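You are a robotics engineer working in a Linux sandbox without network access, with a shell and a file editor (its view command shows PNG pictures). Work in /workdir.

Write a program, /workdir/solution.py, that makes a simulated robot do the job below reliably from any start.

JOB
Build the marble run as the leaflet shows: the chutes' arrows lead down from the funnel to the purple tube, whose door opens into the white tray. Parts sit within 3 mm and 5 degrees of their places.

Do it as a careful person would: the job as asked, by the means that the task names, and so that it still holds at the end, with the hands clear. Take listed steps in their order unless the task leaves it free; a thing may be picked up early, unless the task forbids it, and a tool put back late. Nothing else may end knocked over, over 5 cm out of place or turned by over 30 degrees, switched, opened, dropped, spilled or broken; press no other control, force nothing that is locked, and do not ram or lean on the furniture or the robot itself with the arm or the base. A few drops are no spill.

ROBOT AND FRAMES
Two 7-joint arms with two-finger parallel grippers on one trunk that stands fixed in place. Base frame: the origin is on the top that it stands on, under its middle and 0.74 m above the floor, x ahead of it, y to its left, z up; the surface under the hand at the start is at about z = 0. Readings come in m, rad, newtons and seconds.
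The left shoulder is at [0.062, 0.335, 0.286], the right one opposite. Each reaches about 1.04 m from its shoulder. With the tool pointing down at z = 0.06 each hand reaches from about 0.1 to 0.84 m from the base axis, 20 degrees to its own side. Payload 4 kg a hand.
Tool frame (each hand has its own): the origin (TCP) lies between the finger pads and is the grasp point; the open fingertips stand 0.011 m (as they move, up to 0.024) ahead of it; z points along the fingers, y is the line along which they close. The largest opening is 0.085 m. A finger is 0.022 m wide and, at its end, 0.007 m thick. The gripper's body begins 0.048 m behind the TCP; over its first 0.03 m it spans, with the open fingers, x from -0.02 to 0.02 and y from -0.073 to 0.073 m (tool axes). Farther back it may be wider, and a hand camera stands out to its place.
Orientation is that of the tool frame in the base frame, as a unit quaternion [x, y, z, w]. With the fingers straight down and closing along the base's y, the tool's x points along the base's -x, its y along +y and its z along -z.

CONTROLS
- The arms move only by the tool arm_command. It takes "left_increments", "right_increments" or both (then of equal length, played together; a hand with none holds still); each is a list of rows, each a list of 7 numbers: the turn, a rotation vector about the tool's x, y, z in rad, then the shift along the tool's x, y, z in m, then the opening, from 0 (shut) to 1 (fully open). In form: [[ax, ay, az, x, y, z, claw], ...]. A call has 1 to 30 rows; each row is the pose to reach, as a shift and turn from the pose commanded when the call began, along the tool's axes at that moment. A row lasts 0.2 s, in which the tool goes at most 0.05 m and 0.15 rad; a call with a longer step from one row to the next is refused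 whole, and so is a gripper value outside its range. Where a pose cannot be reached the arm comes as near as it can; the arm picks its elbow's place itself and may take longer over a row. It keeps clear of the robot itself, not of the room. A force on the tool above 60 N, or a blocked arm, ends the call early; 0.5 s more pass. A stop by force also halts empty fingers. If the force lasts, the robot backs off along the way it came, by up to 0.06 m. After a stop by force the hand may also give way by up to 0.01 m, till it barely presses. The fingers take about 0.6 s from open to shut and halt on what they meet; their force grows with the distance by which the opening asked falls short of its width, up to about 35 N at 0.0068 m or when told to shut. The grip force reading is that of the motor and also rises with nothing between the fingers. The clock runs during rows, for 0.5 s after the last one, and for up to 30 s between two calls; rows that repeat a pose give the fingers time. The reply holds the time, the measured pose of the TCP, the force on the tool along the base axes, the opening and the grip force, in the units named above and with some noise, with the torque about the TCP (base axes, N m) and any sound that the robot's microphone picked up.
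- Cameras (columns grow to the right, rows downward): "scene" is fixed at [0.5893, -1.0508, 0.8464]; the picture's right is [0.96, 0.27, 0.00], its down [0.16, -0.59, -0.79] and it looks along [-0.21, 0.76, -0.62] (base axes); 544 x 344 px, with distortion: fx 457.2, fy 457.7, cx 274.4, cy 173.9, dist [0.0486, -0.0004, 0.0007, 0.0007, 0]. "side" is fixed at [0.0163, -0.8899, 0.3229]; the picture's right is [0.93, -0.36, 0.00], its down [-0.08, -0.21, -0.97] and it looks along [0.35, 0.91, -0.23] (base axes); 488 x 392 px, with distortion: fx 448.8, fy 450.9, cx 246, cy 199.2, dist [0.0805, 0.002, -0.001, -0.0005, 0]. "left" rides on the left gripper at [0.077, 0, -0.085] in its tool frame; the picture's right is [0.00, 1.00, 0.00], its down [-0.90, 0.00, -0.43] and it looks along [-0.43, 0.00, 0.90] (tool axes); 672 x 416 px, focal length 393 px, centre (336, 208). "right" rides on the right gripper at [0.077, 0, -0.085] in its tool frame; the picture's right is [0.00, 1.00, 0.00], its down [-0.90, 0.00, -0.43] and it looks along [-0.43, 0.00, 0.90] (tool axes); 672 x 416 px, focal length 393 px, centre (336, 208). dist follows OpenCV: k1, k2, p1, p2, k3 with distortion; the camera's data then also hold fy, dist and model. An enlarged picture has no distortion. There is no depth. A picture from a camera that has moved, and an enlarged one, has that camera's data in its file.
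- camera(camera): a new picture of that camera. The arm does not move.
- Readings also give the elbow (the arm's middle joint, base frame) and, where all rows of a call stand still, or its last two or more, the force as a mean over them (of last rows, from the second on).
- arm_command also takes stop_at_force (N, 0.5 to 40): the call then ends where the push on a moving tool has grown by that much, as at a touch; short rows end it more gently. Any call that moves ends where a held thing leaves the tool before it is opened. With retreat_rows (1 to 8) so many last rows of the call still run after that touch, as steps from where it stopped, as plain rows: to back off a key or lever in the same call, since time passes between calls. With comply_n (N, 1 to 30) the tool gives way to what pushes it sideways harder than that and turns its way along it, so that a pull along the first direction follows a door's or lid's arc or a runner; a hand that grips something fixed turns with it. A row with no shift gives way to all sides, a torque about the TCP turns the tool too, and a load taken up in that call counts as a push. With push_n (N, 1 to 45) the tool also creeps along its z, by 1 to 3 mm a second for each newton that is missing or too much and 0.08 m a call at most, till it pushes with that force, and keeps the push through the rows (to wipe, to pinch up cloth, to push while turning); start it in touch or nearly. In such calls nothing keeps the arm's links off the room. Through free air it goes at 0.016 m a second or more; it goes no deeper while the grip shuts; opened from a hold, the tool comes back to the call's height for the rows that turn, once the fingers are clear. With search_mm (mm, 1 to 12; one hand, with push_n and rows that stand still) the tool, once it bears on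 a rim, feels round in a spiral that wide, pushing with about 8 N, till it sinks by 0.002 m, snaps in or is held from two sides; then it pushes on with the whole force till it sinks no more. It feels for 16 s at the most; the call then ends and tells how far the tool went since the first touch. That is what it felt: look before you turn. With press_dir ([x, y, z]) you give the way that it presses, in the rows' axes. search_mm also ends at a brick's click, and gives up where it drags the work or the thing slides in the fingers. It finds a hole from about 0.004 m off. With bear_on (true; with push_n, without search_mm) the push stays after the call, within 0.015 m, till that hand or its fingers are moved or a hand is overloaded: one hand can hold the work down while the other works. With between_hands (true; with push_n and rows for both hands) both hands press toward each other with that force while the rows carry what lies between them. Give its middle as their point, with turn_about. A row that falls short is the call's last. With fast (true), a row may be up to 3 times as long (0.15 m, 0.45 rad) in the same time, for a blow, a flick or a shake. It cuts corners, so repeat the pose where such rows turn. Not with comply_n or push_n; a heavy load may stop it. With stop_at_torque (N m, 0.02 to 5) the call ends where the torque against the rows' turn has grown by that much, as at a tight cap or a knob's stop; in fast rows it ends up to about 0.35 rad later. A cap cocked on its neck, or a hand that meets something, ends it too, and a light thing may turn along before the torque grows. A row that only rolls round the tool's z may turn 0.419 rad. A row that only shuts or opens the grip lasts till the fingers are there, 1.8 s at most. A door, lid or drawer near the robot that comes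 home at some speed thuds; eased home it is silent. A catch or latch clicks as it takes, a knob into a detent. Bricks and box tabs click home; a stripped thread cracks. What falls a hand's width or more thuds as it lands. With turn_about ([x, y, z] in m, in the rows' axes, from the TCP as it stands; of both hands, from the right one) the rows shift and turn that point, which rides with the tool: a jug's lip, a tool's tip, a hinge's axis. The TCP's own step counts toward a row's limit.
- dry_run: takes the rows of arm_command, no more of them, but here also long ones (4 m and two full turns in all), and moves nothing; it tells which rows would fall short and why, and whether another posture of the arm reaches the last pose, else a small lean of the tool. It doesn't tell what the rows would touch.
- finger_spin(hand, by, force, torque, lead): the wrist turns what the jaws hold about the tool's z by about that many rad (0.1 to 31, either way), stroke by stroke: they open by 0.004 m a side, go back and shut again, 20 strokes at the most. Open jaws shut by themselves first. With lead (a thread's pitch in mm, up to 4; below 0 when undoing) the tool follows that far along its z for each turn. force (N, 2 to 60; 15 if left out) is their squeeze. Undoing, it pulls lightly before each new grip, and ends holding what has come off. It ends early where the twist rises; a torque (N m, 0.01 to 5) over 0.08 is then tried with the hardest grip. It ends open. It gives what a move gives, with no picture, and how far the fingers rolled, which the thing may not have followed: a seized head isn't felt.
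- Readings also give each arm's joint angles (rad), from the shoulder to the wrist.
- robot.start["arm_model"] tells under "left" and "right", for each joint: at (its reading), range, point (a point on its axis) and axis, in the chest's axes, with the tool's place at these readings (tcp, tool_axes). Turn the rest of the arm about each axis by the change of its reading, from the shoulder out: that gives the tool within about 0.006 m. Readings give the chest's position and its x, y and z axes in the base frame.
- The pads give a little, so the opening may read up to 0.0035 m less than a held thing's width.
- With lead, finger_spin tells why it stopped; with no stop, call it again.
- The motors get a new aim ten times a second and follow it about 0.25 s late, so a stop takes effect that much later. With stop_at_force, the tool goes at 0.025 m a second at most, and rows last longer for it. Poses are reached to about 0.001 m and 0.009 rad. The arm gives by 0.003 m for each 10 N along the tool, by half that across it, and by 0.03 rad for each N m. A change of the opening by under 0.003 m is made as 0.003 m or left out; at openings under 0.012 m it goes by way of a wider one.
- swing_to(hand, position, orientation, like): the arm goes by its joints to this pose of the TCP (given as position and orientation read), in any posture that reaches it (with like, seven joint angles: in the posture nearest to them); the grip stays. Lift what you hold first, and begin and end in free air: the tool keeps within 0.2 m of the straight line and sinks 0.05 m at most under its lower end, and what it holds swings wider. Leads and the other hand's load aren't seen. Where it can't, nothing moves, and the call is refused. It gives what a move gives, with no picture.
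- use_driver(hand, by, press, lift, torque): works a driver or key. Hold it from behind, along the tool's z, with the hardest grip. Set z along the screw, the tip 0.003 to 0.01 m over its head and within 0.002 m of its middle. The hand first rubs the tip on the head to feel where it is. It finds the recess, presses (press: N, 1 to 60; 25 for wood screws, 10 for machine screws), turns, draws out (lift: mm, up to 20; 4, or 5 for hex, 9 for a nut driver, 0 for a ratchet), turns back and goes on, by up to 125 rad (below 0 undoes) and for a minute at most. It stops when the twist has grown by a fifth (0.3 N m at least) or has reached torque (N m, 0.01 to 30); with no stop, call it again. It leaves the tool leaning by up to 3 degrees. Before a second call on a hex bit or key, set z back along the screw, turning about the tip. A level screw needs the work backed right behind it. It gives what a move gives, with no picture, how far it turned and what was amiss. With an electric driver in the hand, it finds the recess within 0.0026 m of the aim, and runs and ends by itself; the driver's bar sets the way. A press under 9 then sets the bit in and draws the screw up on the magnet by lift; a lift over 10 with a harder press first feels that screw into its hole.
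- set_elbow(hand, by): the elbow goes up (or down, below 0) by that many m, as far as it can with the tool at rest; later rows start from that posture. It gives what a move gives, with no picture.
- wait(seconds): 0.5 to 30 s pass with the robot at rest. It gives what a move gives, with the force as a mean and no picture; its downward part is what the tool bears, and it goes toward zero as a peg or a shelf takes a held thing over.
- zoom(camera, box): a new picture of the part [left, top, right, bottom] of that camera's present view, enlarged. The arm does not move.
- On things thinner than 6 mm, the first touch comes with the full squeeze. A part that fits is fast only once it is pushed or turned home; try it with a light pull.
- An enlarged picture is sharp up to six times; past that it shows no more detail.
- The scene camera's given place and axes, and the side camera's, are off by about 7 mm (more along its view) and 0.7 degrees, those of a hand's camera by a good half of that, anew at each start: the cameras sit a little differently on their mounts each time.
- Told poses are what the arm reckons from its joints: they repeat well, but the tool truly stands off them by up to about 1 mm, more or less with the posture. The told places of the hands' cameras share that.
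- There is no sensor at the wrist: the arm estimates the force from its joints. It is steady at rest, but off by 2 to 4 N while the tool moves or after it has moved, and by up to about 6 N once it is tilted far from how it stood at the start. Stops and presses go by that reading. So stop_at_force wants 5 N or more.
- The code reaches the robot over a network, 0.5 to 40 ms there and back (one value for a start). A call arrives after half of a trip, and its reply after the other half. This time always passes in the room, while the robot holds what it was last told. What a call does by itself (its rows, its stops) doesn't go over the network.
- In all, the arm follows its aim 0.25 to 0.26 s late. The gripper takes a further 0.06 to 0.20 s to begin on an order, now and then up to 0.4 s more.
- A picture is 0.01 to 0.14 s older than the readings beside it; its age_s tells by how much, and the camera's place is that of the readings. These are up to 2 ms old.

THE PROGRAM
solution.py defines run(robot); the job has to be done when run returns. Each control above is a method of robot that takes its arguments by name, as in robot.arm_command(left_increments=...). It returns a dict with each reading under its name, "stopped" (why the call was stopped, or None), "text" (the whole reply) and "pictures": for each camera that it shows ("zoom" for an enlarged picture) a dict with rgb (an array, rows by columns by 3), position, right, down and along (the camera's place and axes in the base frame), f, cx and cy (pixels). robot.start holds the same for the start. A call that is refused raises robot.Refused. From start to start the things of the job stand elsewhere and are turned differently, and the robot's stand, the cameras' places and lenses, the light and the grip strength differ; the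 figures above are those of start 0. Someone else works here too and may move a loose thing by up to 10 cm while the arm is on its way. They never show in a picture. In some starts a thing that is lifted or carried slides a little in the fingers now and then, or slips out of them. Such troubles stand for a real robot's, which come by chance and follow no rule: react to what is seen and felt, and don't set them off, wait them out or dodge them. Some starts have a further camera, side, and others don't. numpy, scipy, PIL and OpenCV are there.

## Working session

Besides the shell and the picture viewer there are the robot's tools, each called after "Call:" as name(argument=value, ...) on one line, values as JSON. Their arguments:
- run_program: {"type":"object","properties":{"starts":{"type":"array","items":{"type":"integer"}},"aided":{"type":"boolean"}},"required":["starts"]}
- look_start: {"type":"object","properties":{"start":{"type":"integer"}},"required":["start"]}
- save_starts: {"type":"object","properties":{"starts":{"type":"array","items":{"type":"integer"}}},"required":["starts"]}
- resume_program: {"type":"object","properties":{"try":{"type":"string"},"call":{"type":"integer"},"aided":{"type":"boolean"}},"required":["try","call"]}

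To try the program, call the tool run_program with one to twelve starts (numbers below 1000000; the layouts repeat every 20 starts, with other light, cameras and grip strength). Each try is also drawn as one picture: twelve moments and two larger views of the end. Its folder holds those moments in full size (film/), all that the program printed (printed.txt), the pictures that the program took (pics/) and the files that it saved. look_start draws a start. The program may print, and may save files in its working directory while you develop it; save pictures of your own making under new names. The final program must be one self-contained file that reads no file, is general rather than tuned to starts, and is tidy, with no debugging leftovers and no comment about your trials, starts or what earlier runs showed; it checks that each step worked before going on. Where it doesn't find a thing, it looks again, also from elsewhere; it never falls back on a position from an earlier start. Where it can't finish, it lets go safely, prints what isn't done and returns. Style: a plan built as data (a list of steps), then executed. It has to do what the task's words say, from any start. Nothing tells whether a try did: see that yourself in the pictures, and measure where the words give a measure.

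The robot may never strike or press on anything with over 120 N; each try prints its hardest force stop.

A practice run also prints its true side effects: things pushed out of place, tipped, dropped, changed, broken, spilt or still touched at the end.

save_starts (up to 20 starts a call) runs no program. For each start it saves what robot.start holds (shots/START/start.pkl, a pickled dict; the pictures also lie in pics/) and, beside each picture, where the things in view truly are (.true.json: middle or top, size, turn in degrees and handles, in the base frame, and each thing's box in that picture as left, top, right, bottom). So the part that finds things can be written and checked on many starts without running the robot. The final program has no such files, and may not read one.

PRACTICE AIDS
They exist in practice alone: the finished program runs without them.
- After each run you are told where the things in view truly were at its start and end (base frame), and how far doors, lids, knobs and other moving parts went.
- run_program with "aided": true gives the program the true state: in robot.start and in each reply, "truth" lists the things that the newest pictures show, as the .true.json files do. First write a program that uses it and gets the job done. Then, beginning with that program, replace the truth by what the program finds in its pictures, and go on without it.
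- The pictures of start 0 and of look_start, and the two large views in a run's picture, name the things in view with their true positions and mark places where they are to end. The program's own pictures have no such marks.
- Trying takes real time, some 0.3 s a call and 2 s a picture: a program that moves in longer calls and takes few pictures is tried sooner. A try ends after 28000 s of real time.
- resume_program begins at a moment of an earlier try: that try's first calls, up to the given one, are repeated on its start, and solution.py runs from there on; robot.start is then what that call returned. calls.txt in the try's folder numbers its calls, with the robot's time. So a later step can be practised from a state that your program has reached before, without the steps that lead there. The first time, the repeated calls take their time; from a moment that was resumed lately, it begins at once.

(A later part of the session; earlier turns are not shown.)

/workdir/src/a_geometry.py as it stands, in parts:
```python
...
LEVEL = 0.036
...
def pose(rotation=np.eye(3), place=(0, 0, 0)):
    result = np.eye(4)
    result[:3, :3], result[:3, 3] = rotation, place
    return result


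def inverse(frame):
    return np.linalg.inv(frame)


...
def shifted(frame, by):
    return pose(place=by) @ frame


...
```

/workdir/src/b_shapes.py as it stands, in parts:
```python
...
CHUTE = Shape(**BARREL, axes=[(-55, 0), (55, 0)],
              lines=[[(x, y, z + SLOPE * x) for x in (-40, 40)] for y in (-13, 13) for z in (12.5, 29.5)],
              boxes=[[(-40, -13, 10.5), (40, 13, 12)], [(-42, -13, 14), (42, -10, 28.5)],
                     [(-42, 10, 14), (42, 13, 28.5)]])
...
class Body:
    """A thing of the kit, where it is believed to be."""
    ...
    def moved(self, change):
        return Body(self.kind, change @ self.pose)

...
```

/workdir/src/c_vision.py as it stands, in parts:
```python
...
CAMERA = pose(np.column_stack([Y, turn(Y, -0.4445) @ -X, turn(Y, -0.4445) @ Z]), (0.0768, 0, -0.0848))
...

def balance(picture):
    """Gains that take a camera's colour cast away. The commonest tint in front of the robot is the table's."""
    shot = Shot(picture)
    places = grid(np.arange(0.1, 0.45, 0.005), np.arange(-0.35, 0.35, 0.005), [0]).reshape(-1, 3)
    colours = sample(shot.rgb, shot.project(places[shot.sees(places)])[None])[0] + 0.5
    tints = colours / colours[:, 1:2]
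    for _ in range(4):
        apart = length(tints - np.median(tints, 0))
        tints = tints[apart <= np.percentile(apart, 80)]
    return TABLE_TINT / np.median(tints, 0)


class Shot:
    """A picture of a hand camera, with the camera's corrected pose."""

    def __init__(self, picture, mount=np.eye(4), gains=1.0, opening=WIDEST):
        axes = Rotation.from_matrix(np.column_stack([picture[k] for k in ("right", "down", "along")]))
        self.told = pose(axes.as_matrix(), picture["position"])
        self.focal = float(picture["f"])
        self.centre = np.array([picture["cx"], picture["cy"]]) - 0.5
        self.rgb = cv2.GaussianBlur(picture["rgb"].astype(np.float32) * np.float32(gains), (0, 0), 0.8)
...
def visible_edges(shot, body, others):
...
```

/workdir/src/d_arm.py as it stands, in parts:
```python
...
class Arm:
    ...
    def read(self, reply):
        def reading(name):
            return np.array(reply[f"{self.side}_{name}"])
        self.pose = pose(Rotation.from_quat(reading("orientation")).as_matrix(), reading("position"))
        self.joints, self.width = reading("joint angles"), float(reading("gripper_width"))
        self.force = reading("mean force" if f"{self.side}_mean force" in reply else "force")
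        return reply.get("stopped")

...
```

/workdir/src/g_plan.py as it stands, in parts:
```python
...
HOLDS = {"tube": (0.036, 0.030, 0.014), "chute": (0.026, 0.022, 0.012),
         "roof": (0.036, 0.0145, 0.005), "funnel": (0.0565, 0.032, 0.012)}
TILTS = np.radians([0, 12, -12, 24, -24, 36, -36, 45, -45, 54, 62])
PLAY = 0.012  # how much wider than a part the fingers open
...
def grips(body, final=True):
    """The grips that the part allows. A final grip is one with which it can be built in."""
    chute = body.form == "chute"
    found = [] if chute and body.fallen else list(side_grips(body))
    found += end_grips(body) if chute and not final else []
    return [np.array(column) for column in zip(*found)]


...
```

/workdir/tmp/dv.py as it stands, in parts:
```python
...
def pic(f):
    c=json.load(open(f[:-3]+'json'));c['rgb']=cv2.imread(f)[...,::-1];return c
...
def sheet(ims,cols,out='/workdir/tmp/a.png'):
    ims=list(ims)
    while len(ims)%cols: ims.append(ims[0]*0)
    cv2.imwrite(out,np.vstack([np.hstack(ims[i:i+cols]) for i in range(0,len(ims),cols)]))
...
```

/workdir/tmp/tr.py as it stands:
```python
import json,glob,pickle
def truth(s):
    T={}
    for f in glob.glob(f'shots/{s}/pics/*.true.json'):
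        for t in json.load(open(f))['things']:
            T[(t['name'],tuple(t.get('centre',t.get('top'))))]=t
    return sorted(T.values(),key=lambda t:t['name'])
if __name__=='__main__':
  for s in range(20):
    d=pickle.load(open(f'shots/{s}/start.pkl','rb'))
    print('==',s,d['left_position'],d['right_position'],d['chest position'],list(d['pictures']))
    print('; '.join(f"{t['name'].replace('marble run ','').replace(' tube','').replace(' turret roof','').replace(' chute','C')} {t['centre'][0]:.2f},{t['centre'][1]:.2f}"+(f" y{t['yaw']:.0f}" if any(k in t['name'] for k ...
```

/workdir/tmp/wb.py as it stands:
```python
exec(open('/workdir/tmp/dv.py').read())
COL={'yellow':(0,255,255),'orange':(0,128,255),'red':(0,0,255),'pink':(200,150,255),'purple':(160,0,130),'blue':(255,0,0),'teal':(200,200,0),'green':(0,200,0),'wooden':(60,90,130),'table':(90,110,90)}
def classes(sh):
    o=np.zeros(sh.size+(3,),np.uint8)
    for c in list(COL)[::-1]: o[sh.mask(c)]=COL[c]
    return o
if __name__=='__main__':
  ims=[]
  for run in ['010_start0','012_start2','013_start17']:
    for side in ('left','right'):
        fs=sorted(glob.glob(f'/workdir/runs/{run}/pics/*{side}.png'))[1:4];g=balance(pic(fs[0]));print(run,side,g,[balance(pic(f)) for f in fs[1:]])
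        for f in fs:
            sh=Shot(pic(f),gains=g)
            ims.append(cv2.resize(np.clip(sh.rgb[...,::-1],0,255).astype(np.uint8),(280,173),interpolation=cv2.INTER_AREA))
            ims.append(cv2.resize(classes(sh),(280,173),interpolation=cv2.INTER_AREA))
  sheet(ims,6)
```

View /workdir/tmp/a.png

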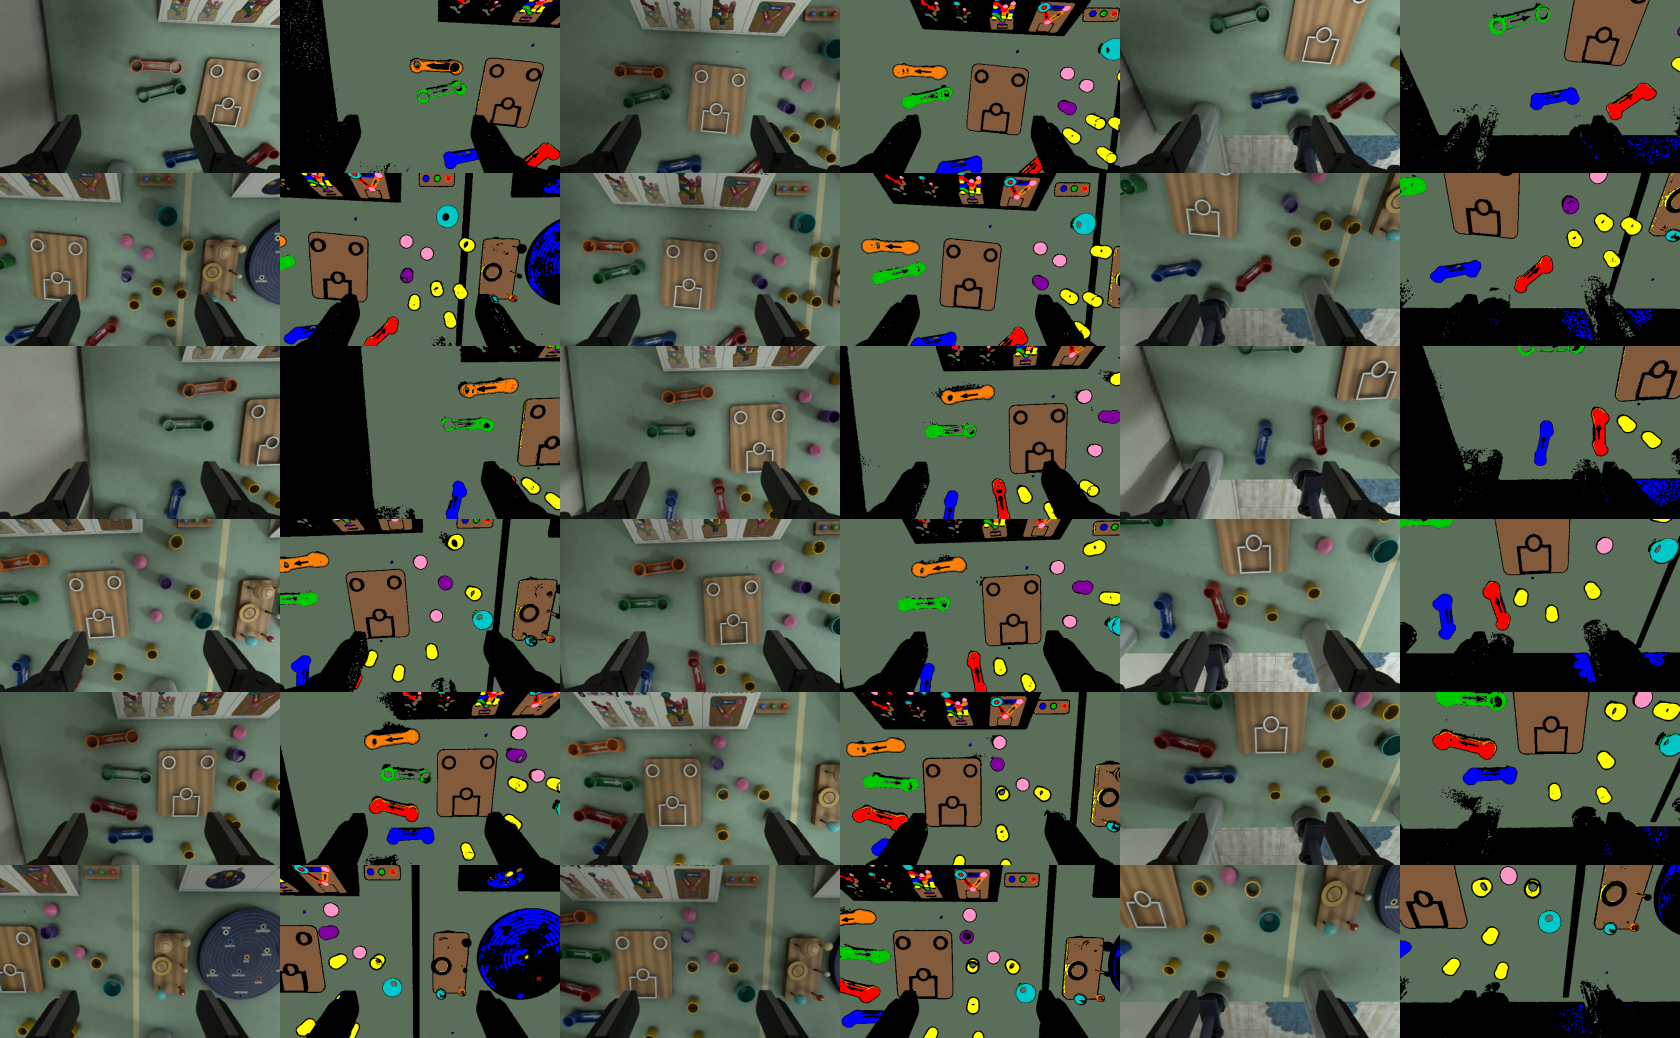

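Call:
save_starts(starts=[40,41,42,43,44,45,46,47,48,49,50,51,52,53,54,55,56,57,58,59])

```text
shots/40: start.pkl, pics/000_scene.true.json, pics/000_right.true.json, pics/000_left.true.json, pics/000_side.true.json
shots/41: start.pkl, pics/000_scene.true.json, pics/000_right.true.json, pics/000_left.true.json, pics/000_side.true.json
shots/42: start.pkl, pics/000_scene.true.json, pics/000_right.true.json, pics/000_left.true.json, pics/000_side.true.json
shots/43: start.pkl, pics/000_scene.true.json, pics/000_right.true.json, pics/000_left.true.json, pics/000_side.true.json
shots/44: start.pkl, pics/000_scene.true.json, pics/000_right.true.json, pics/000_left.true.json, pics/000_side.true.json
shots/45: start.pkl, pics/000_scene.true.json, pics/000_right.true.json, pics/000_left.true.json, pics/000_side.true.json
shots/46: start.pkl, pics/000_scene.true.json, pics/000_right.true.json, pics/000_left.true.json, pics/000_side.true.json
shots/47: start.pkl, pics/000_scene.true.json, pics/000_right.true.json, pics/000_left.true.json, pics/000_side.true.json
shots/48: start.pkl, pics/000_scene.true.json, pics/000_right.true.json, pics/000_left.true.json, pics/000_side.true.json
shots/49: start.pkl, pics/000_scene.true.json, pics/000_right.true.json, pics/000_left.true.json, pics/000_side.true.json
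shots/50: start.pkl, pics/000_scene.true.json, pics/000_right.true.json, pics/000_left.true.json, pics/000_side.true.json
shots/51: start.pkl, pics/000_scene.true.json, pics/000_right.true.json, pics/000_left.true.json, pics/000_side.true.json
shots/52: start.pkl, pics/000_scene.true.json, pics/000_right.true.json, pics/000_left.true.json, pics/000_side.true.json
shots/53: start.pkl, pics/000_scene.true.json, pics/000_right.true.json, pics/000_left.true.json, pics/000_side.true.json
shots/54: start.pkl, pics/000_scene.true.json, pics/000_right.true.json, pics/000_left.true.json, pics/000_side.true.json
shots/55: start.pkl, pics/000_scene.true.json, pics/000_right.true.json, pics/000_left.true.json, pics/000_side.true.json
shots/56: start.pkl, pics/000_scene.true.json, pics/000_right.true.json, pics/000_left.true.json, pics/000_side.true.json
shots/57: start.pkl, pics/000_scene.true.json, pics/000_right.true.json, pics/000_left.true.json, pics/000_side.true.json
shots/58: start.pkl, pics/000_scene.true.json, pics/000_right.true.json, pics/000_left.true.json, pics/000_side.true.json
shots/59: start.pkl, pics/000_scene.true.json, pics/000_right.true.json, pics/000_left.true.json, pics/000_side.true.json
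```

Call:
save_starts(starts=[60,61,62,63,64,65,66,67,68,69,70,71,72,73,74,75,76,77,78,79])

```text
shots/60: start.pkl, pics/000_scene.true.json, pics/000_right.true.json, pics/000_left.true.json, pics/000_side.true.json
shots/61: start.pkl, pics/000_scene.true.json, pics/000_right.true.json, pics/000_left.true.json, pics/000_side.true.json
shots/62: start.pkl, pics/000_scene.true.json, pics/000_right.true.json, pics/000_left.true.json, pics/000_side.true.json
shots/63: start.pkl, pics/000_scene.true.json, pics/000_right.true.json, pics/000_left.true.json, pics/000_side.true.json
shots/64: start.pkl, pics/000_scene.true.json, pics/000_right.true.json, pics/000_left.true.json, pics/000_side.true.json
shots/65: start.pkl, pics/000_scene.true.json, pics/000_right.true.json, pics/000_left.true.json, pics/000_side.true.json
shots/66: start.pkl, pics/000_scene.true.json, pics/000_right.true.json, pics/000_left.true.json, pics/000_side.true.json
shots/67: start.pkl, pics/000_scene.true.json, pics/000_right.true.json, pics/000_left.true.json, pics/000_side.true.json
shots/68: start.pkl, pics/000_scene.true.json, pics/000_right.true.json, pics/000_left.true.json, pics/000_side.true.json
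shots/69: start.pkl, pics/000_scene.true.json, pics/000_right.true.json, pics/000_left.true.json, pics/000_side.true.json
shots/70: start.pkl, pics/000_scene.true.json, pics/000_right.true.json, pics/000_left.true.json, pics/000_side.true.json
shots/71: start.pkl, pics/000_scene.true.json, pics/000_right.true.json, pics/000_left.true.json, pics/000_side.true.json
shots/72: start.pkl, pics/000_scene.true.json, pics/000_right.true.json, pics/000_left.true.json, pics/000_side.true.json
shots/73: start.pkl, pics/000_scene.true.json, pics/000_right.true.json, pics/000_left.true.json, pics/000_side.true.json
shots/74: start.pkl, pics/000_scene.true.json, pics/000_right.true.json, pics/000_left.true.json, pics/000_side.true.json
shots/75: start.pkl, pics/000_scene.true.json, pics/000_right.true.json, pics/000_left.true.json, pics/000_side.true.json
shots/76: start.pkl, pics/000_scene.true.json, pics/000_right.true.json, pics/000_left.true.json, pics/000_side.true.json
shots/77: start.pkl, pics/000_scene.true.json, pics/000_right.true.json, pics/000_left.true.json, pics/000_side.true.json
shots/78: start.pkl, pics/000_scene.true.json, pics/000_right.true.json, pics/000_left.true.json, pics/000_side.true.json
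shots/79: start.pkl, pics/000_scene.true.json, pics/000_right.true.json, pics/000_left.true.json, pics/000_side.true.json
```

Call:
save_starts(starts=[80,81,82,83,84,85,86,87,88,89,90,91,92,93,94,95,96,97,98,99])

```text
shots/80: start.pkl, pics/000_scene.true.json, pics/000_right.true.json, pics/000_left.true.json, pics/000_side.true.json
shots/81: start.pkl, pics/000_scene.true.json, pics/000_right.true.json, pics/000_left.true.json, pics/000_side.true.json
shots/82: start.pkl, pics/000_scene.true.json, pics/000_right.true.json, pics/000_left.true.json, pics/000_side.true.json
shots/83: start.pkl, pics/000_scene.true.json, pics/000_right.true.json, pics/000_left.true.json, pics/000_side.true.json
shots/84: start.pkl, pics/000_scene.true.json, pics/000_right.true.json, pics/000_left.true.json, pics/000_side.true.json
shots/85: start.pkl, pics/000_scene.true.json, pics/000_right.true.json, pics/000_left.true.json, pics/000_side.true.json
shots/86: start.pkl, pics/000_scene.true.json, pics/000_right.true.json, pics/000_left.true.json, pics/000_side.true.json
shots/87: start.pkl, pics/000_scene.true.json, pics/000_right.true.json, pics/000_left.true.json, pics/000_side.true.json
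shots/88: start.pkl, pics/000_scene.true.json, pics/000_right.true.json, pics/000_left.true.json, pics/000_side.true.json
shots/89: start.pkl, pics/000_scene.true.json, pics/000_right.true.json, pics/000_left.true.json, pics/000_side.true.json
shots/90: start.pkl, pics/000_scene.true.json, pics/000_right.true.json, pics/000_left.true.json, pics/000_side.true.json
shots/91: start.pkl, pics/000_scene.true.json, pics/000_right.true.json, pics/000_left.true.json, pics/000_side.true.json
shots/92: start.pkl, pics/000_scene.true.json, pics/000_right.true.json, pics/000_left.true.json, pics/000_side.true.json
shots/93: start.pkl, pics/000_scene.true.json, pics/000_right.true.json, pics/000_left.true.json, pics/000_side.true.json
shots/94: start.pkl, pics/000_scene.true.json, pics/000_right.true.json, pics/000_left.true.json, pics/000_side.true.json
shots/95: start.pkl, pics/000_scene.true.json, pics/000_right.true.json, pics/000_left.true.json, pics/000_side.true.json
shots/96: start.pkl, pics/000_scene.true.json, pics/000_right.true.json, pics/000_left.true.json, pics/000_side.true.json
shots/97: start.pkl, pics/000_scene.true.json, pics/000_right.true.json, pics/000_left.true.json, pics/000_side.true.json
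shots/98: start.pkl, pics/000_scene.true.json, pics/000_right.true.json, pics/000_left.true.json, pics/000_side.true.json
shots/99: start.pkl, pics/000_scene.true.json, pics/000_right.true.json, pics/000_left.true.json, pics/000_side.true.json
```

```bash
cd /workdir && cat > tmp/wb2.py <<'E'
__name__='x';exec(open('/workdir/tmp/wb.py').read())
ims=[]
for s in range(40,100):
    for side in ('left','right'):
        f=glob.glob(f'/workdir/shots/{s}/pics/*{side}.png')[0]
        im=cv2.resize(cv2.imread(f),(140,87),interpolation=cv2.INTER_AREA);cv2.putText(im,f'{s}{side[0]}',(2,12),0,.4,(0,0,255),1);ims.append(im)
sheet(ims,12)
E
python3 tmp/wb2.py
```

```text
(no output)
```

View /workdir/tmp/a.png

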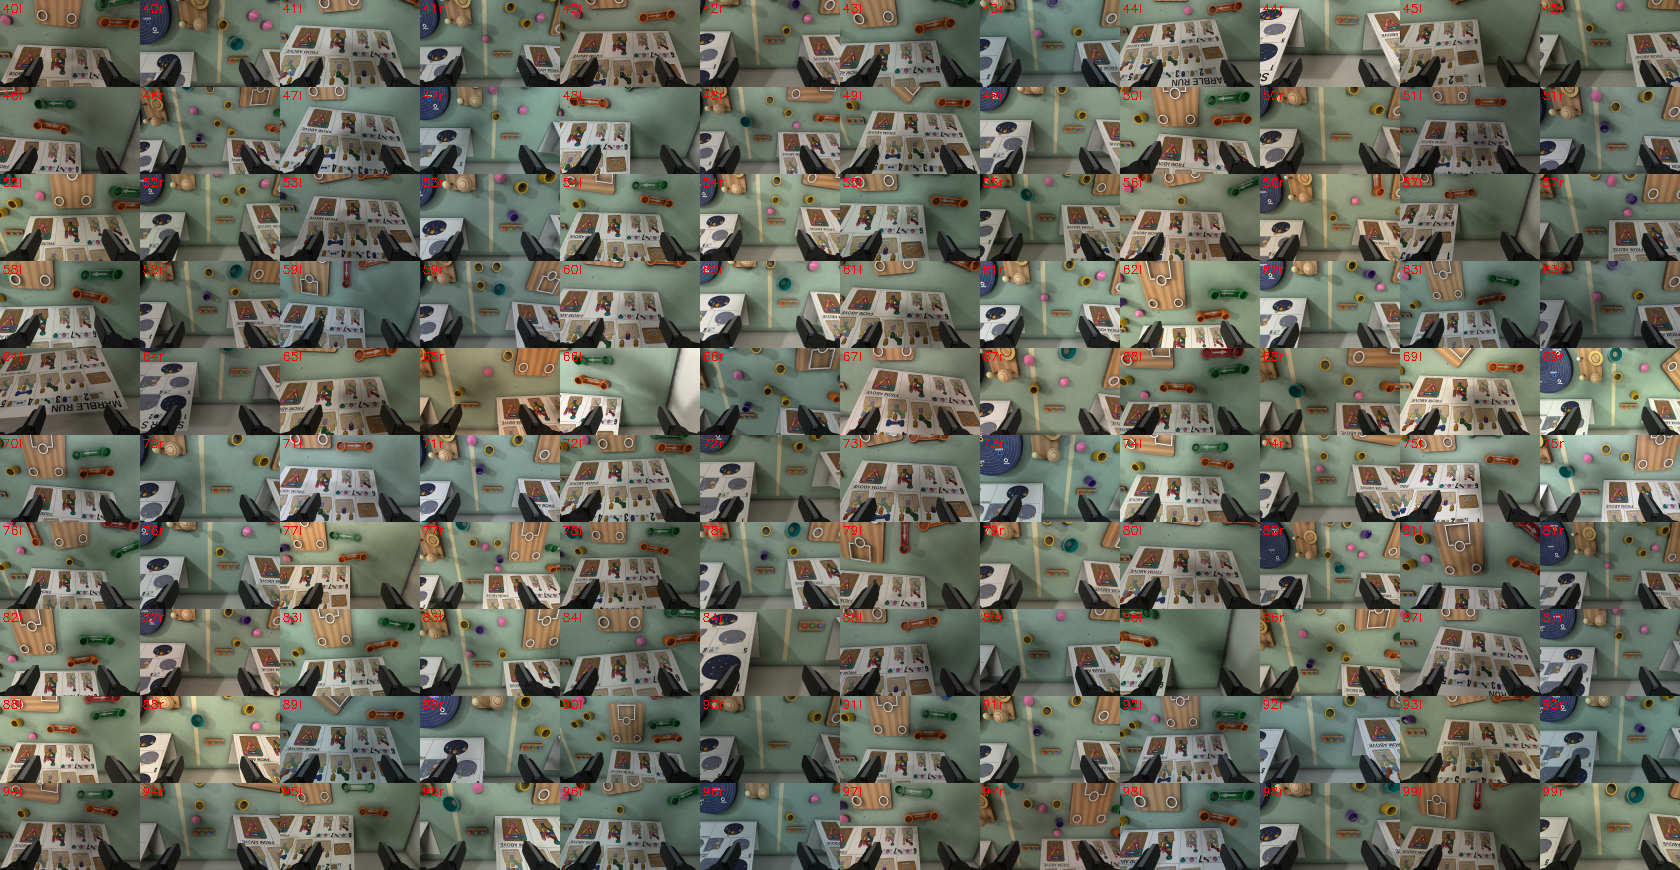

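```bash
cd /workdir && cat > tmp/wb2.py <<'E'
__name__='x';exec(open('/workdir/tmp/wb.py').read())
ims=[]
for t in '65r 66l 66r 89l 69r 75r 59l 10r 3l 19l 86l 62l 30r 88r 81l'.split():
    side={'l':'left','r':'right'}[t[-1]]
    p=pic(glob.glob(f'/workdir/shots/{t[:-1]}/pics/*{side}.png')[0]);g=balance(p);print(t,g)
    sh=Shot(p,gains=g)
    ims.append(cv2.resize(np.clip(sh.rgb[...,::-1],0,255).astype(np.uint8),(280,173),interpolation=cv2.INTER_AREA))
    ims.append(cv2.resize(classes(sh),(280,173),interpolation=cv2.INTER_AREA))
sheet(ims,6)
E
python3 tmp/wb2.py
```

```text
65r [0.8  1.   1.12]
66l [0.93 1.   0.97]
66r [0.99 1.   0.95]Traceback (most recent call last):
  File "/workdir/tmp/wb2.py", line 5, in <module>
    p=pic(glob.glob(f'/workdir/shots/{t[:-1]}/pics/*{side}.png')[0]);g=balance(p);print(t,g)
                                                                       ~~~~~~~^^^
  File "/workdir/src/c_vision.py", line 45, in balance
    colours = sample(shot.rgb, shot.project(places[shot.sees(places)])[None])[0] + 0.5
              ~~~~~~^^^^^^^^^^^^^^^^^^^^^^^^^^^^^^^^^^^^^^^^^^^^^^^^^^^^^^^^^
  File "/workdir/src/c_vision.py", line 140, in sample
    return cv2.remap(image, np.ascontiguousarray(pixels, np.float32), None, cv2.INTER_LINEAR,
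           ~~~~~~~~~^^^^^^^^^^^^^^^^^^^^^^^^^^^^^^^^^^^^^^^^^^^^^^^^^^^^^^^^^^^^^^^^^^^^^^^^^
                     borderMode=cv2.BORDER_REPLICATE)
                     ^^^^^^^^^^^^^^^^^^^^^^^^^^^^^^^^
cv2.error: OpenCV(4.12.0) /io/opencv/modules/imgproc/src/imgwarp.cpp:1703: error: (-215:Assertion failed) !_map1.empty() in function 'remap'
```

View /workdir/tmp/a.png

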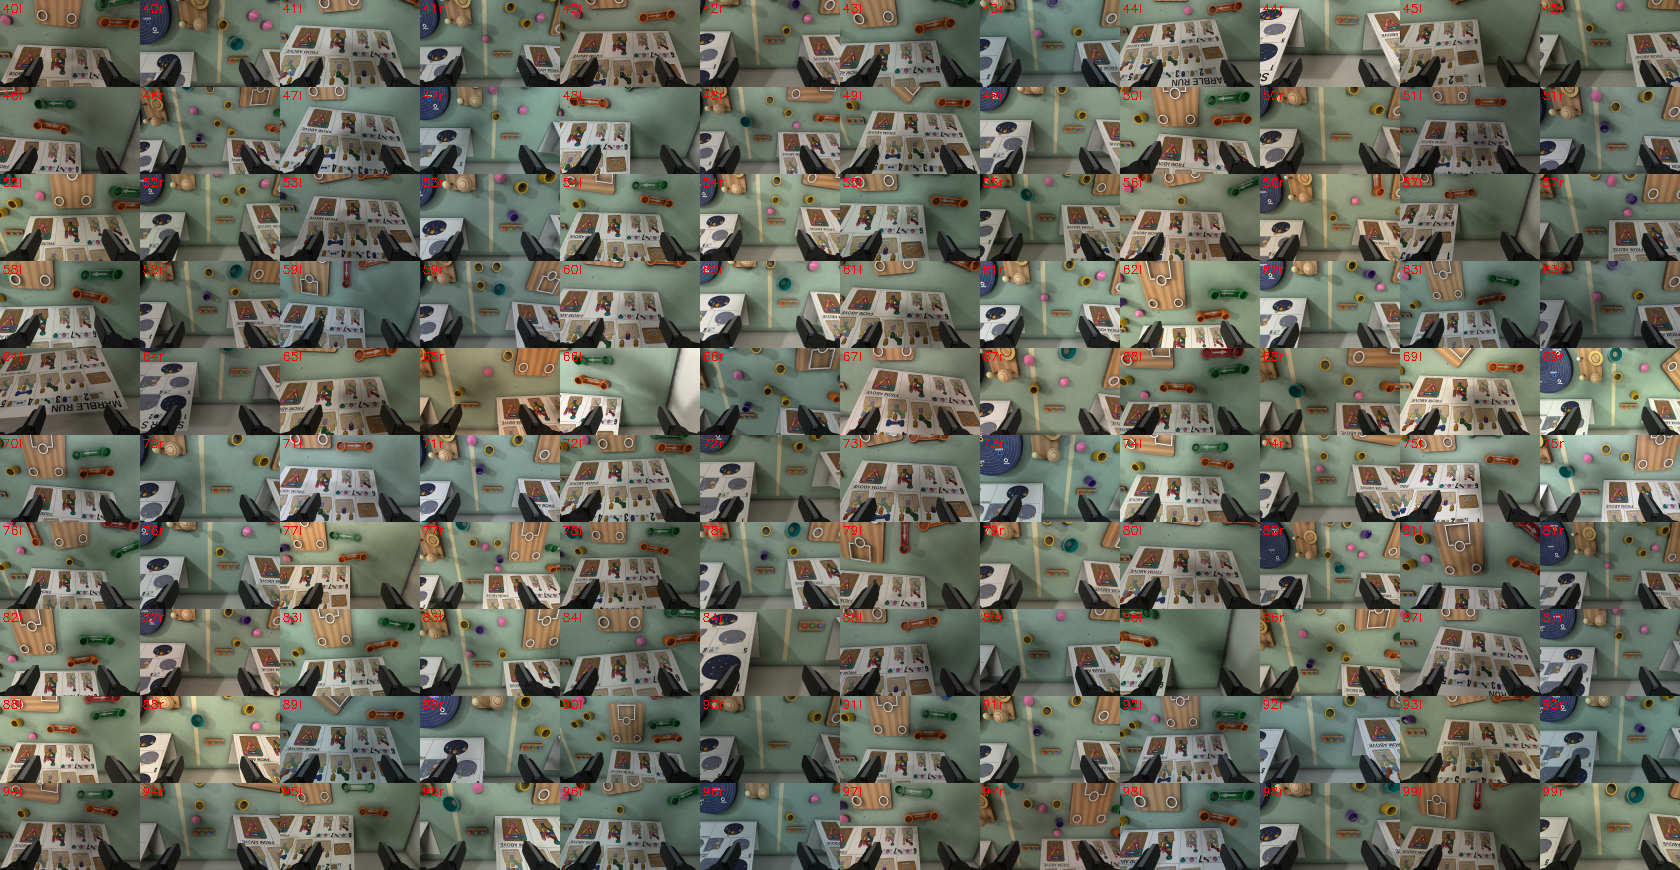

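```bash
cd /workdir && cat > tmp/wb2.py <<'E'
__name__='x';exec(open('/workdir/tmp/wb.py').read())
src=open('/workdir/src/c_vision.py').read();i=src.index('def balance');exec(src[i:src.index('class Shot')].replace('0.45','0.55'))
ims=[]
for t in '65r 66l 66r 89l 69r 75r 59l 10r 3l 19l 86l 62l 30r 88r 81l'.split():
    side={'l':'left','r':'right'}[t[-1]]
    p=pic(glob.glob(f'/workdir/shots/{t[:-1]}/pics/*{side}.png')[0]);g=balance(p);print(t,g)
    sh=Shot(p,gains=g)
    ims.append(cv2.resize(np.clip(sh.rgb[...,::-1],0,255).astype(np.uint8),(280,173),interpolation=cv2.INTER_AREA))
    ims.append(cv2.resize(classes(sh),(280,173),interpolation=cv2.INTER_AREA))
sheet(ims,6)
E
python3 tmp/wb2.py
```

```text
65r [0.8  1.   1.12]
66l [0.93 1.   0.97]
66r [0.99 1.   0.95]
89l [1.05 1.   0.91]
69r [0.98 1.   1.04]
75r [0.96 1.   0.94]
59l [1.03 1.   0.9 ]
10r [1.07 1.   0.89]
3l [0.97 1.   0.96]
19l [0.93 1.   1.  ]
86l [0.99 1.   1.  ]
62l [0.93 1.   1.04]
30r [1.06 1.   0.93]
88r [0.88 1.   1.06]
81l [0.95 1.   0.95]
```

View /workdir/tmp/a.png

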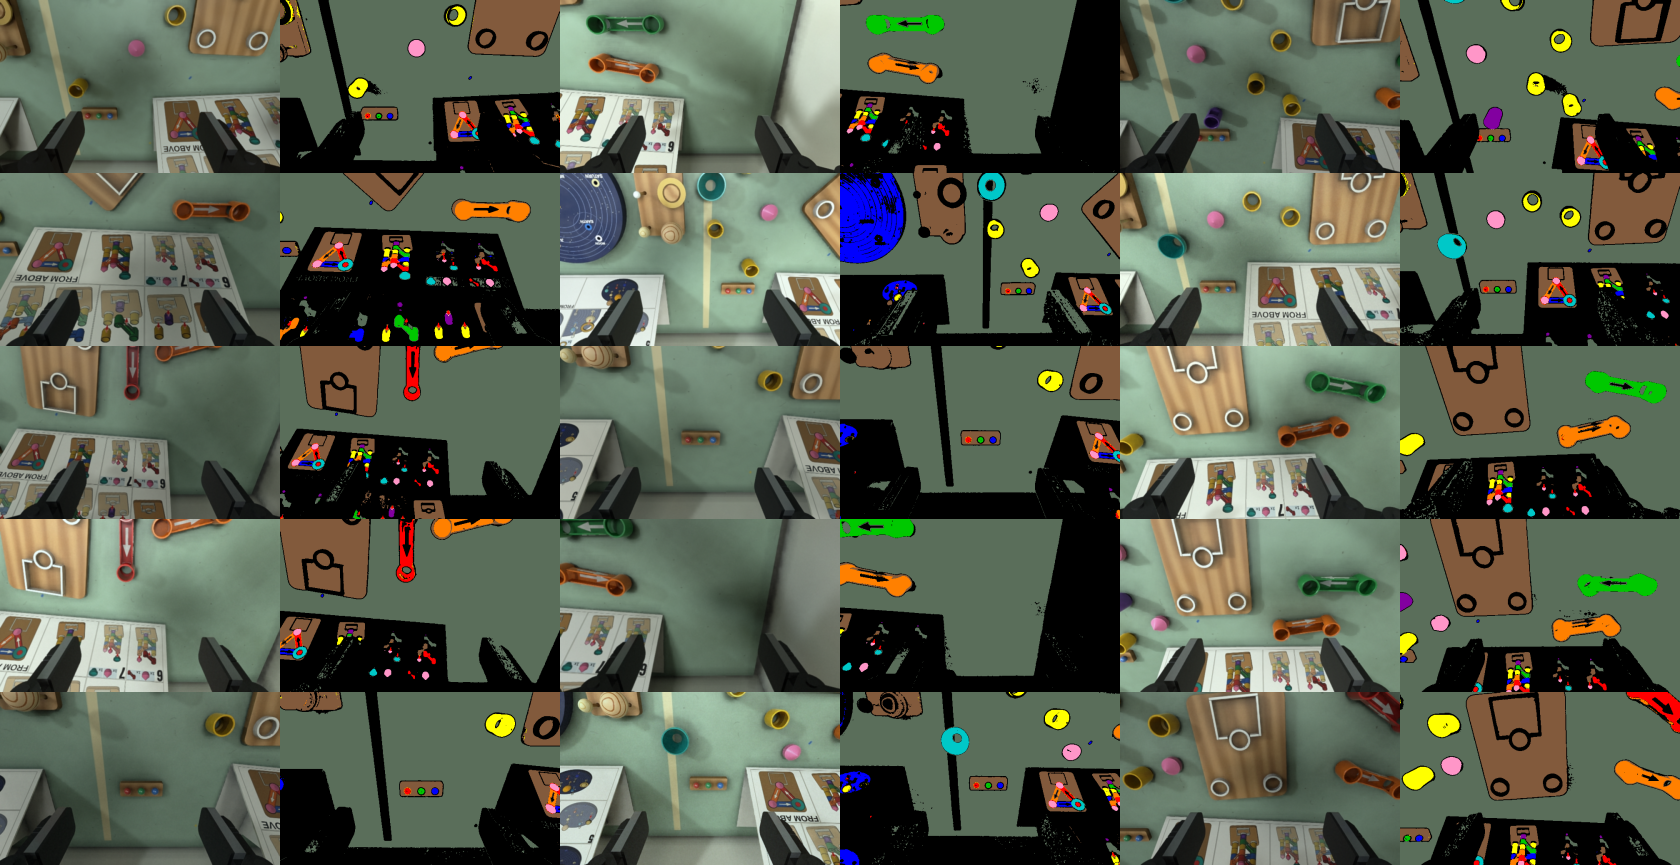

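```bash
cd /workdir && cat > tmp/hv.py <<'E'
exec(open('/workdir/tmp/dv.py').read())
blank=np.zeros((416,672,3),np.uint8)
def vshot(tool,opening):
    c=tool@CAMERA
    return Shot(dict(right=c[:3,0],down=c[:3,1],along=c[:3,2],position=c[:3,3],f=393,cx=336,cy=208,rgb=blank),opening=opening)
ch=Body('blue chute',pose(place=(0,0,.1)))
tools,_,_=grips(ch)
def hv(tools,aside,up,back):
    above = shifted(tools, Z * up)
    above[..., :2, 3] -= 0.12 * tools[..., :2, 2] * (tools[..., 2:3, 0] > 0)
    return above @ pose(place=Y * aside+X*back)
print(np.degrees(TILTS))
for aside,up,back in [(.055,.068,0),(.07,.068,0),(.08,.068,0),(.07,.08,0),(.07,.09,0),(.06,.1,0),(.07,.1,0)]:
  for mode in ('held','open','shut'):
    out=[]
    for t in tools[:len(TILTS)]:
        v=hv(t,aside,up,back);sh=vshot(v,{'held':.026,'open':.038,'shut':.013}[mode])
        car=[ch.moved(v@inverse(t))] if mode=='held' else []
        rims=[Body('blue rim',ch.pose@pose(place=a-Z*LEVEL*(mode=='held'))) for a in CHUTE.axes]
        out.append('%3d/%3d'%tuple(len(visible_edges(sh,r,car)[0]) for r in rims))
    print(aside,up,back,mode,' '.join(out))
E
python3 tmp/hv.py
```

```text
[  0.  12. -12.  24. -24.  36. -36.  45. -45.  54.  62.]
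0.055 0.068 0 held 143/ 78 143/ 88 107/124 143/103  65/ 61 143/115  11/ 78 143/116   0/ 95 137/108 131/ 95
0.055 0.068 0 open 143/ 20 124/ 51 143/ 60 104/ 74 105/ 89 133/110  95/143 143/122  85/143 143/127 143/121
0.055 0.068 0 shut 143/ 50 124/ 79 143/123 104/133 105/143 133/143  95/143 143/143  85/143 143/143 143/143
0.07 0.068 0 held 143/125 143/139 107/143 143/143  65/ 99 143/143  11/130 143/143   0/143 143/143 143/143
0.07 0.068 0 open 143/ 57 124/ 80 142/ 82 104/122 105/135 133/143  76/143 143/143  66/143 143/143 143/143
0.07 0.068 0 shut 143/ 68 124/ 98 142/143 104/143 105/143 133/143  76/143 143/143  66/143 143/143 143/143
0.08 0.068 0 held 143/143 143/143 107/143 143/143  65/143 143/143  11/143 143/143   0/143 143/143 143/143
0.08 0.068 0 open 143/ 58 123/ 84 141/124 103/136  84/143 133/143  66/143 143/143  55/143 143/143 143/143
0.08 0.068 0 shut 143/ 81 123/108 141/143 103/143  84/143 133/143  66/143 143/143  55/143 143/143 143/143
0.07 0.08 0 held 143/132 143/143  99/143 143/143  51/ 99 143/143   0/130 143/143   0/143 143/143 143/111
0.07 0.08 0 open 143/ 67 143/ 85 128/106 131/120  91/143 143/143  70/143 143/143  54/143 143/143 143/143
0.07 0.08 0 shut 143/ 92 143/123 128/143 131/143  91/143 143/143  70/143 143/143  54/143 143/143 143/143
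0.07 0.09 0 held 143/132 143/143  93/130 143/143  34/ 99 143/143   0/130 143/139   0/143 143/121 143/ 82
0.07 0.09 0 open 143/ 67 143/ 82 117/115 143/121  79/143 143/139  54/143 143/142  32/143 143/138 143/125
0.07 0.09 0 shut 143/136 143/143 117/143 143/143  79/143 143/143  54/143 143/143  32/143 143/143 143/143
0.06 0.1 0 held 143/110 143/111  87/ 80 143/109  14/ 73 143/105   0/ 92 136/101   0/143 143/ 70 143/ 44
0.06 0.1 0 open 143/ 64 143/ 81 107/ 95 143/ 92  69/143 143/ 97  28/143 143/101   0/143 143/ 90 143/ 83
0.06 0.1 0 shut 143/131 143/139 107/143 143/143  69/143 143/143  28/143 143/143   0/143 143/143 143/143
0.07 0.1 0 held 143/138 143/136  87/105 143/143  14/ 99 143/135   0/130 143/125   0/143 143/ 89 143/ 68
0.07 0.1 0 open 143/ 80 143/ 93 107/134 143/112  69/143 143/128  28/143 143/128   0/143 143/120 143/107
0.07 0.1 0 shut 143/143 143/143 107/143 143/143  69/143 143/143  28/143 143/143   0/143 143/143 143/143
```

```bash
cd /workdir && cat > tmp/hv.py <<'E'
exec(open('/workdir/tmp/dv.py').read())
blank=np.zeros((416,672,3),np.uint8)
def vshot(tool,opening):
    c=tool@CAMERA
    return Shot(dict(right=c[:3,0],down=c[:3,1],along=c[:3,2],position=c[:3,3],f=393,cx=336,cy=208,rgb=blank),opening=opening)
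def hv(tools,aside,up,back):
    above = shifted(tools, Z * up)
    above[..., :2, 3] -= tools[..., :2, 2] * np.where(tools[..., 2:3, 0] > 0,.12,back)
    return above @ pose(place=Y * aside)
print(np.degrees(TILTS))
for kind in ('blue chute','yellow tube','teal funnel','pink roof'):
 ch=Body(kind,pose(place=(0,0,.1)));w=HOLDS[ch.form][0];print(kind)
 tools,_,_=grips(ch)
 for aside,up,back in [(.055,.068,0),(.07,.068,0),(.07,.068,.05),(.07,.068,.08),(.07,.068,.12)]:
  for mode in ('held','open'):
    out=[]
    for t in tools[:len(TILTS)]:
        v=hv(t,aside,up,back);sh=vshot(v,{'held':w,'open':w+PLAY,'shut':.013}[mode])
        car=[ch.moved(v@inverse(t))] if mode=='held' else []
        rims=[Body('blue rim',ch.pose@pose(place=a-Z*LEVEL*(mode=='held'))) for a in ch.shape.axes]
        if mode=='open' and ch.form in('roof','funnel'): rims=[ch]
        out.append('/'.join('%3d'%len(visible_edges(sh,r,car)[0]) for r in rims))
    print('%.3f %.3f %.2f'%(aside,up,back),mode,' '.join(out))
E
python3 tmp/hv.py
```

```text
[  0.  12. -12.  24. -24.  36. -36.  45. -45.  54.  62.]
blue chute
0.055 0.068 0.00 held 143/ 78 143/ 88 107/124 143/103  65/ 61 143/115  11/ 78 143/116   0/ 95 137/108 131/ 95
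0.055 0.068 0.00 open 143/ 20 124/ 51 143/ 60 104/ 74 105/ 89 133/110  95/143 143/122  85/143 143/127 143/121
0.070 0.068 0.00 held 143/125 143/139 107/143 143/143  65/ 99 143/143  11/130 143/143   0/143 143/143 143/143
0.070 0.068 0.00 open 143/ 57 124/ 80 142/ 82 104/122 105/135 133/143  76/143 143/143  66/143 143/143 143/143
0.070 0.068 0.05 held 143/125 143/139 143/143 143/143 139/ 86 143/143 111/ 94 143/143  99/ 95 143/143 143/143
0.070 0.068 0.05 open 143/ 57 124/ 80 143/ 69 104/122 143/ 96 133/143 143/143 143/143 143/143 143/143 143/143
0.070 0.068 0.08 held 143/125 143/139 143/143 143/143 143/ 80 143/143 143/ 79 143/143 143/ 80 143/143 143/143
0.070 0.068 0.08 open 143/ 57 124/ 80 143/ 60 104/122 143/ 81 133/143 143/104 143/143 143/143 143/143 143/143
0.070 0.068 0.12 held 143/125 143/139 143/121 143/143 143/ 82 143/143 143/ 62 143/143 143/ 60 143/143 143/143
0.070 0.068 0.12 open 143/ 57 124/ 80 143/ 46 104/122 143/ 50 133/143 143/ 68 143/143 143/106 143/143 143/143
yellow tube
0.055 0.068 0.00 held 143 143 143 143 143 143 143 143 143 143 143
0.055 0.068 0.00 open 140 143 143 143 143 143 143 143 143 143 143
0.070 0.068 0.00 held 143 143 143 143 143 143 143 143 143 143 143
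0.070 0.068 0.00 open 143 143 143 143 143 143 143 143 143 143 143
0.070 0.068 0.05 held 143 143 143 143 143 143 143 143 143 143 143
0.070 0.068 0.05 open 143 143 143 143 143 143 143 143 143 143 143
0.070 0.068 0.08 held 143 143 143 143 143 143 143 143 143 143 143
0.070 0.068 0.08 open 143 143 143 143 143 143 143 143 143 143 143
0.070 0.068 0.12 held 143 143 143 143 143 143 143 143 143 143 143
0.070 0.068 0.12 open 143 143 143 143 140 143 143 143 143 143 143
teal funnel
0.055 0.068 0.00 held 143 143 143 143 143 143 143 143 143 143 143
0.055 0.068 0.00 open 286 301 307 301 339 304 359 306 367 321 342
0.070 0.068 0.00 held 143 143 143 143 143 143 143 143 143 143 143
0.070 0.068 0.00 open 285 304 326 304 361 305 361 306 367 330 344
0.070 0.068 0.05 held 143 143 143 143 143 143 143 143 143 143 143
0.070 0.068 0.05 open 285 304 331 304 358 305 370 306 376 330 344
0.070 0.068 0.08 held 143 143 143 143 143 143 143 143 143 143 143
0.070 0.068 0.08 open 285 304 315 304 362 305 373 306 381 330 344
0.070 0.068 0.12 held 143 143 143 143 143 143 143 143 143 143 143
0.070 0.068 0.12 open 285 304 309 304 342 305 378 306 382 330 344
pink roof
0.055 0.068 0.00 held 143 143 143 143 143 143 143 143 143 143 143
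0.055 0.068 0.00 open 125 120 137 119 164 122 161 131 160 140 169
0.070 0.068 0.00 held 143 143 143 143 143 143 143 143 143 143 143
0.070 0.068 0.00 open 131 120 171 121 164 122 160 135 160 142 169
0.070 0.068 0.05 held 143 143 143 143 143 143 143 143 143 143 143
0.070 0.068 0.05 open 131 120 168 121 163 122 161 135 162 142 169
0.070 0.068 0.08 held 143 143 143 143 143 143 143 143 143 143 143
0.070 0.068 0.08 open 131 120 167 121 162 122 162 135 163 142 169
0.070 0.068 0.12 held 143 143 143 143 143 143 143 143 143 143 143
0.070 0.068 0.12 open 131 120 166 121 163 122 164 135 163 142 169
```

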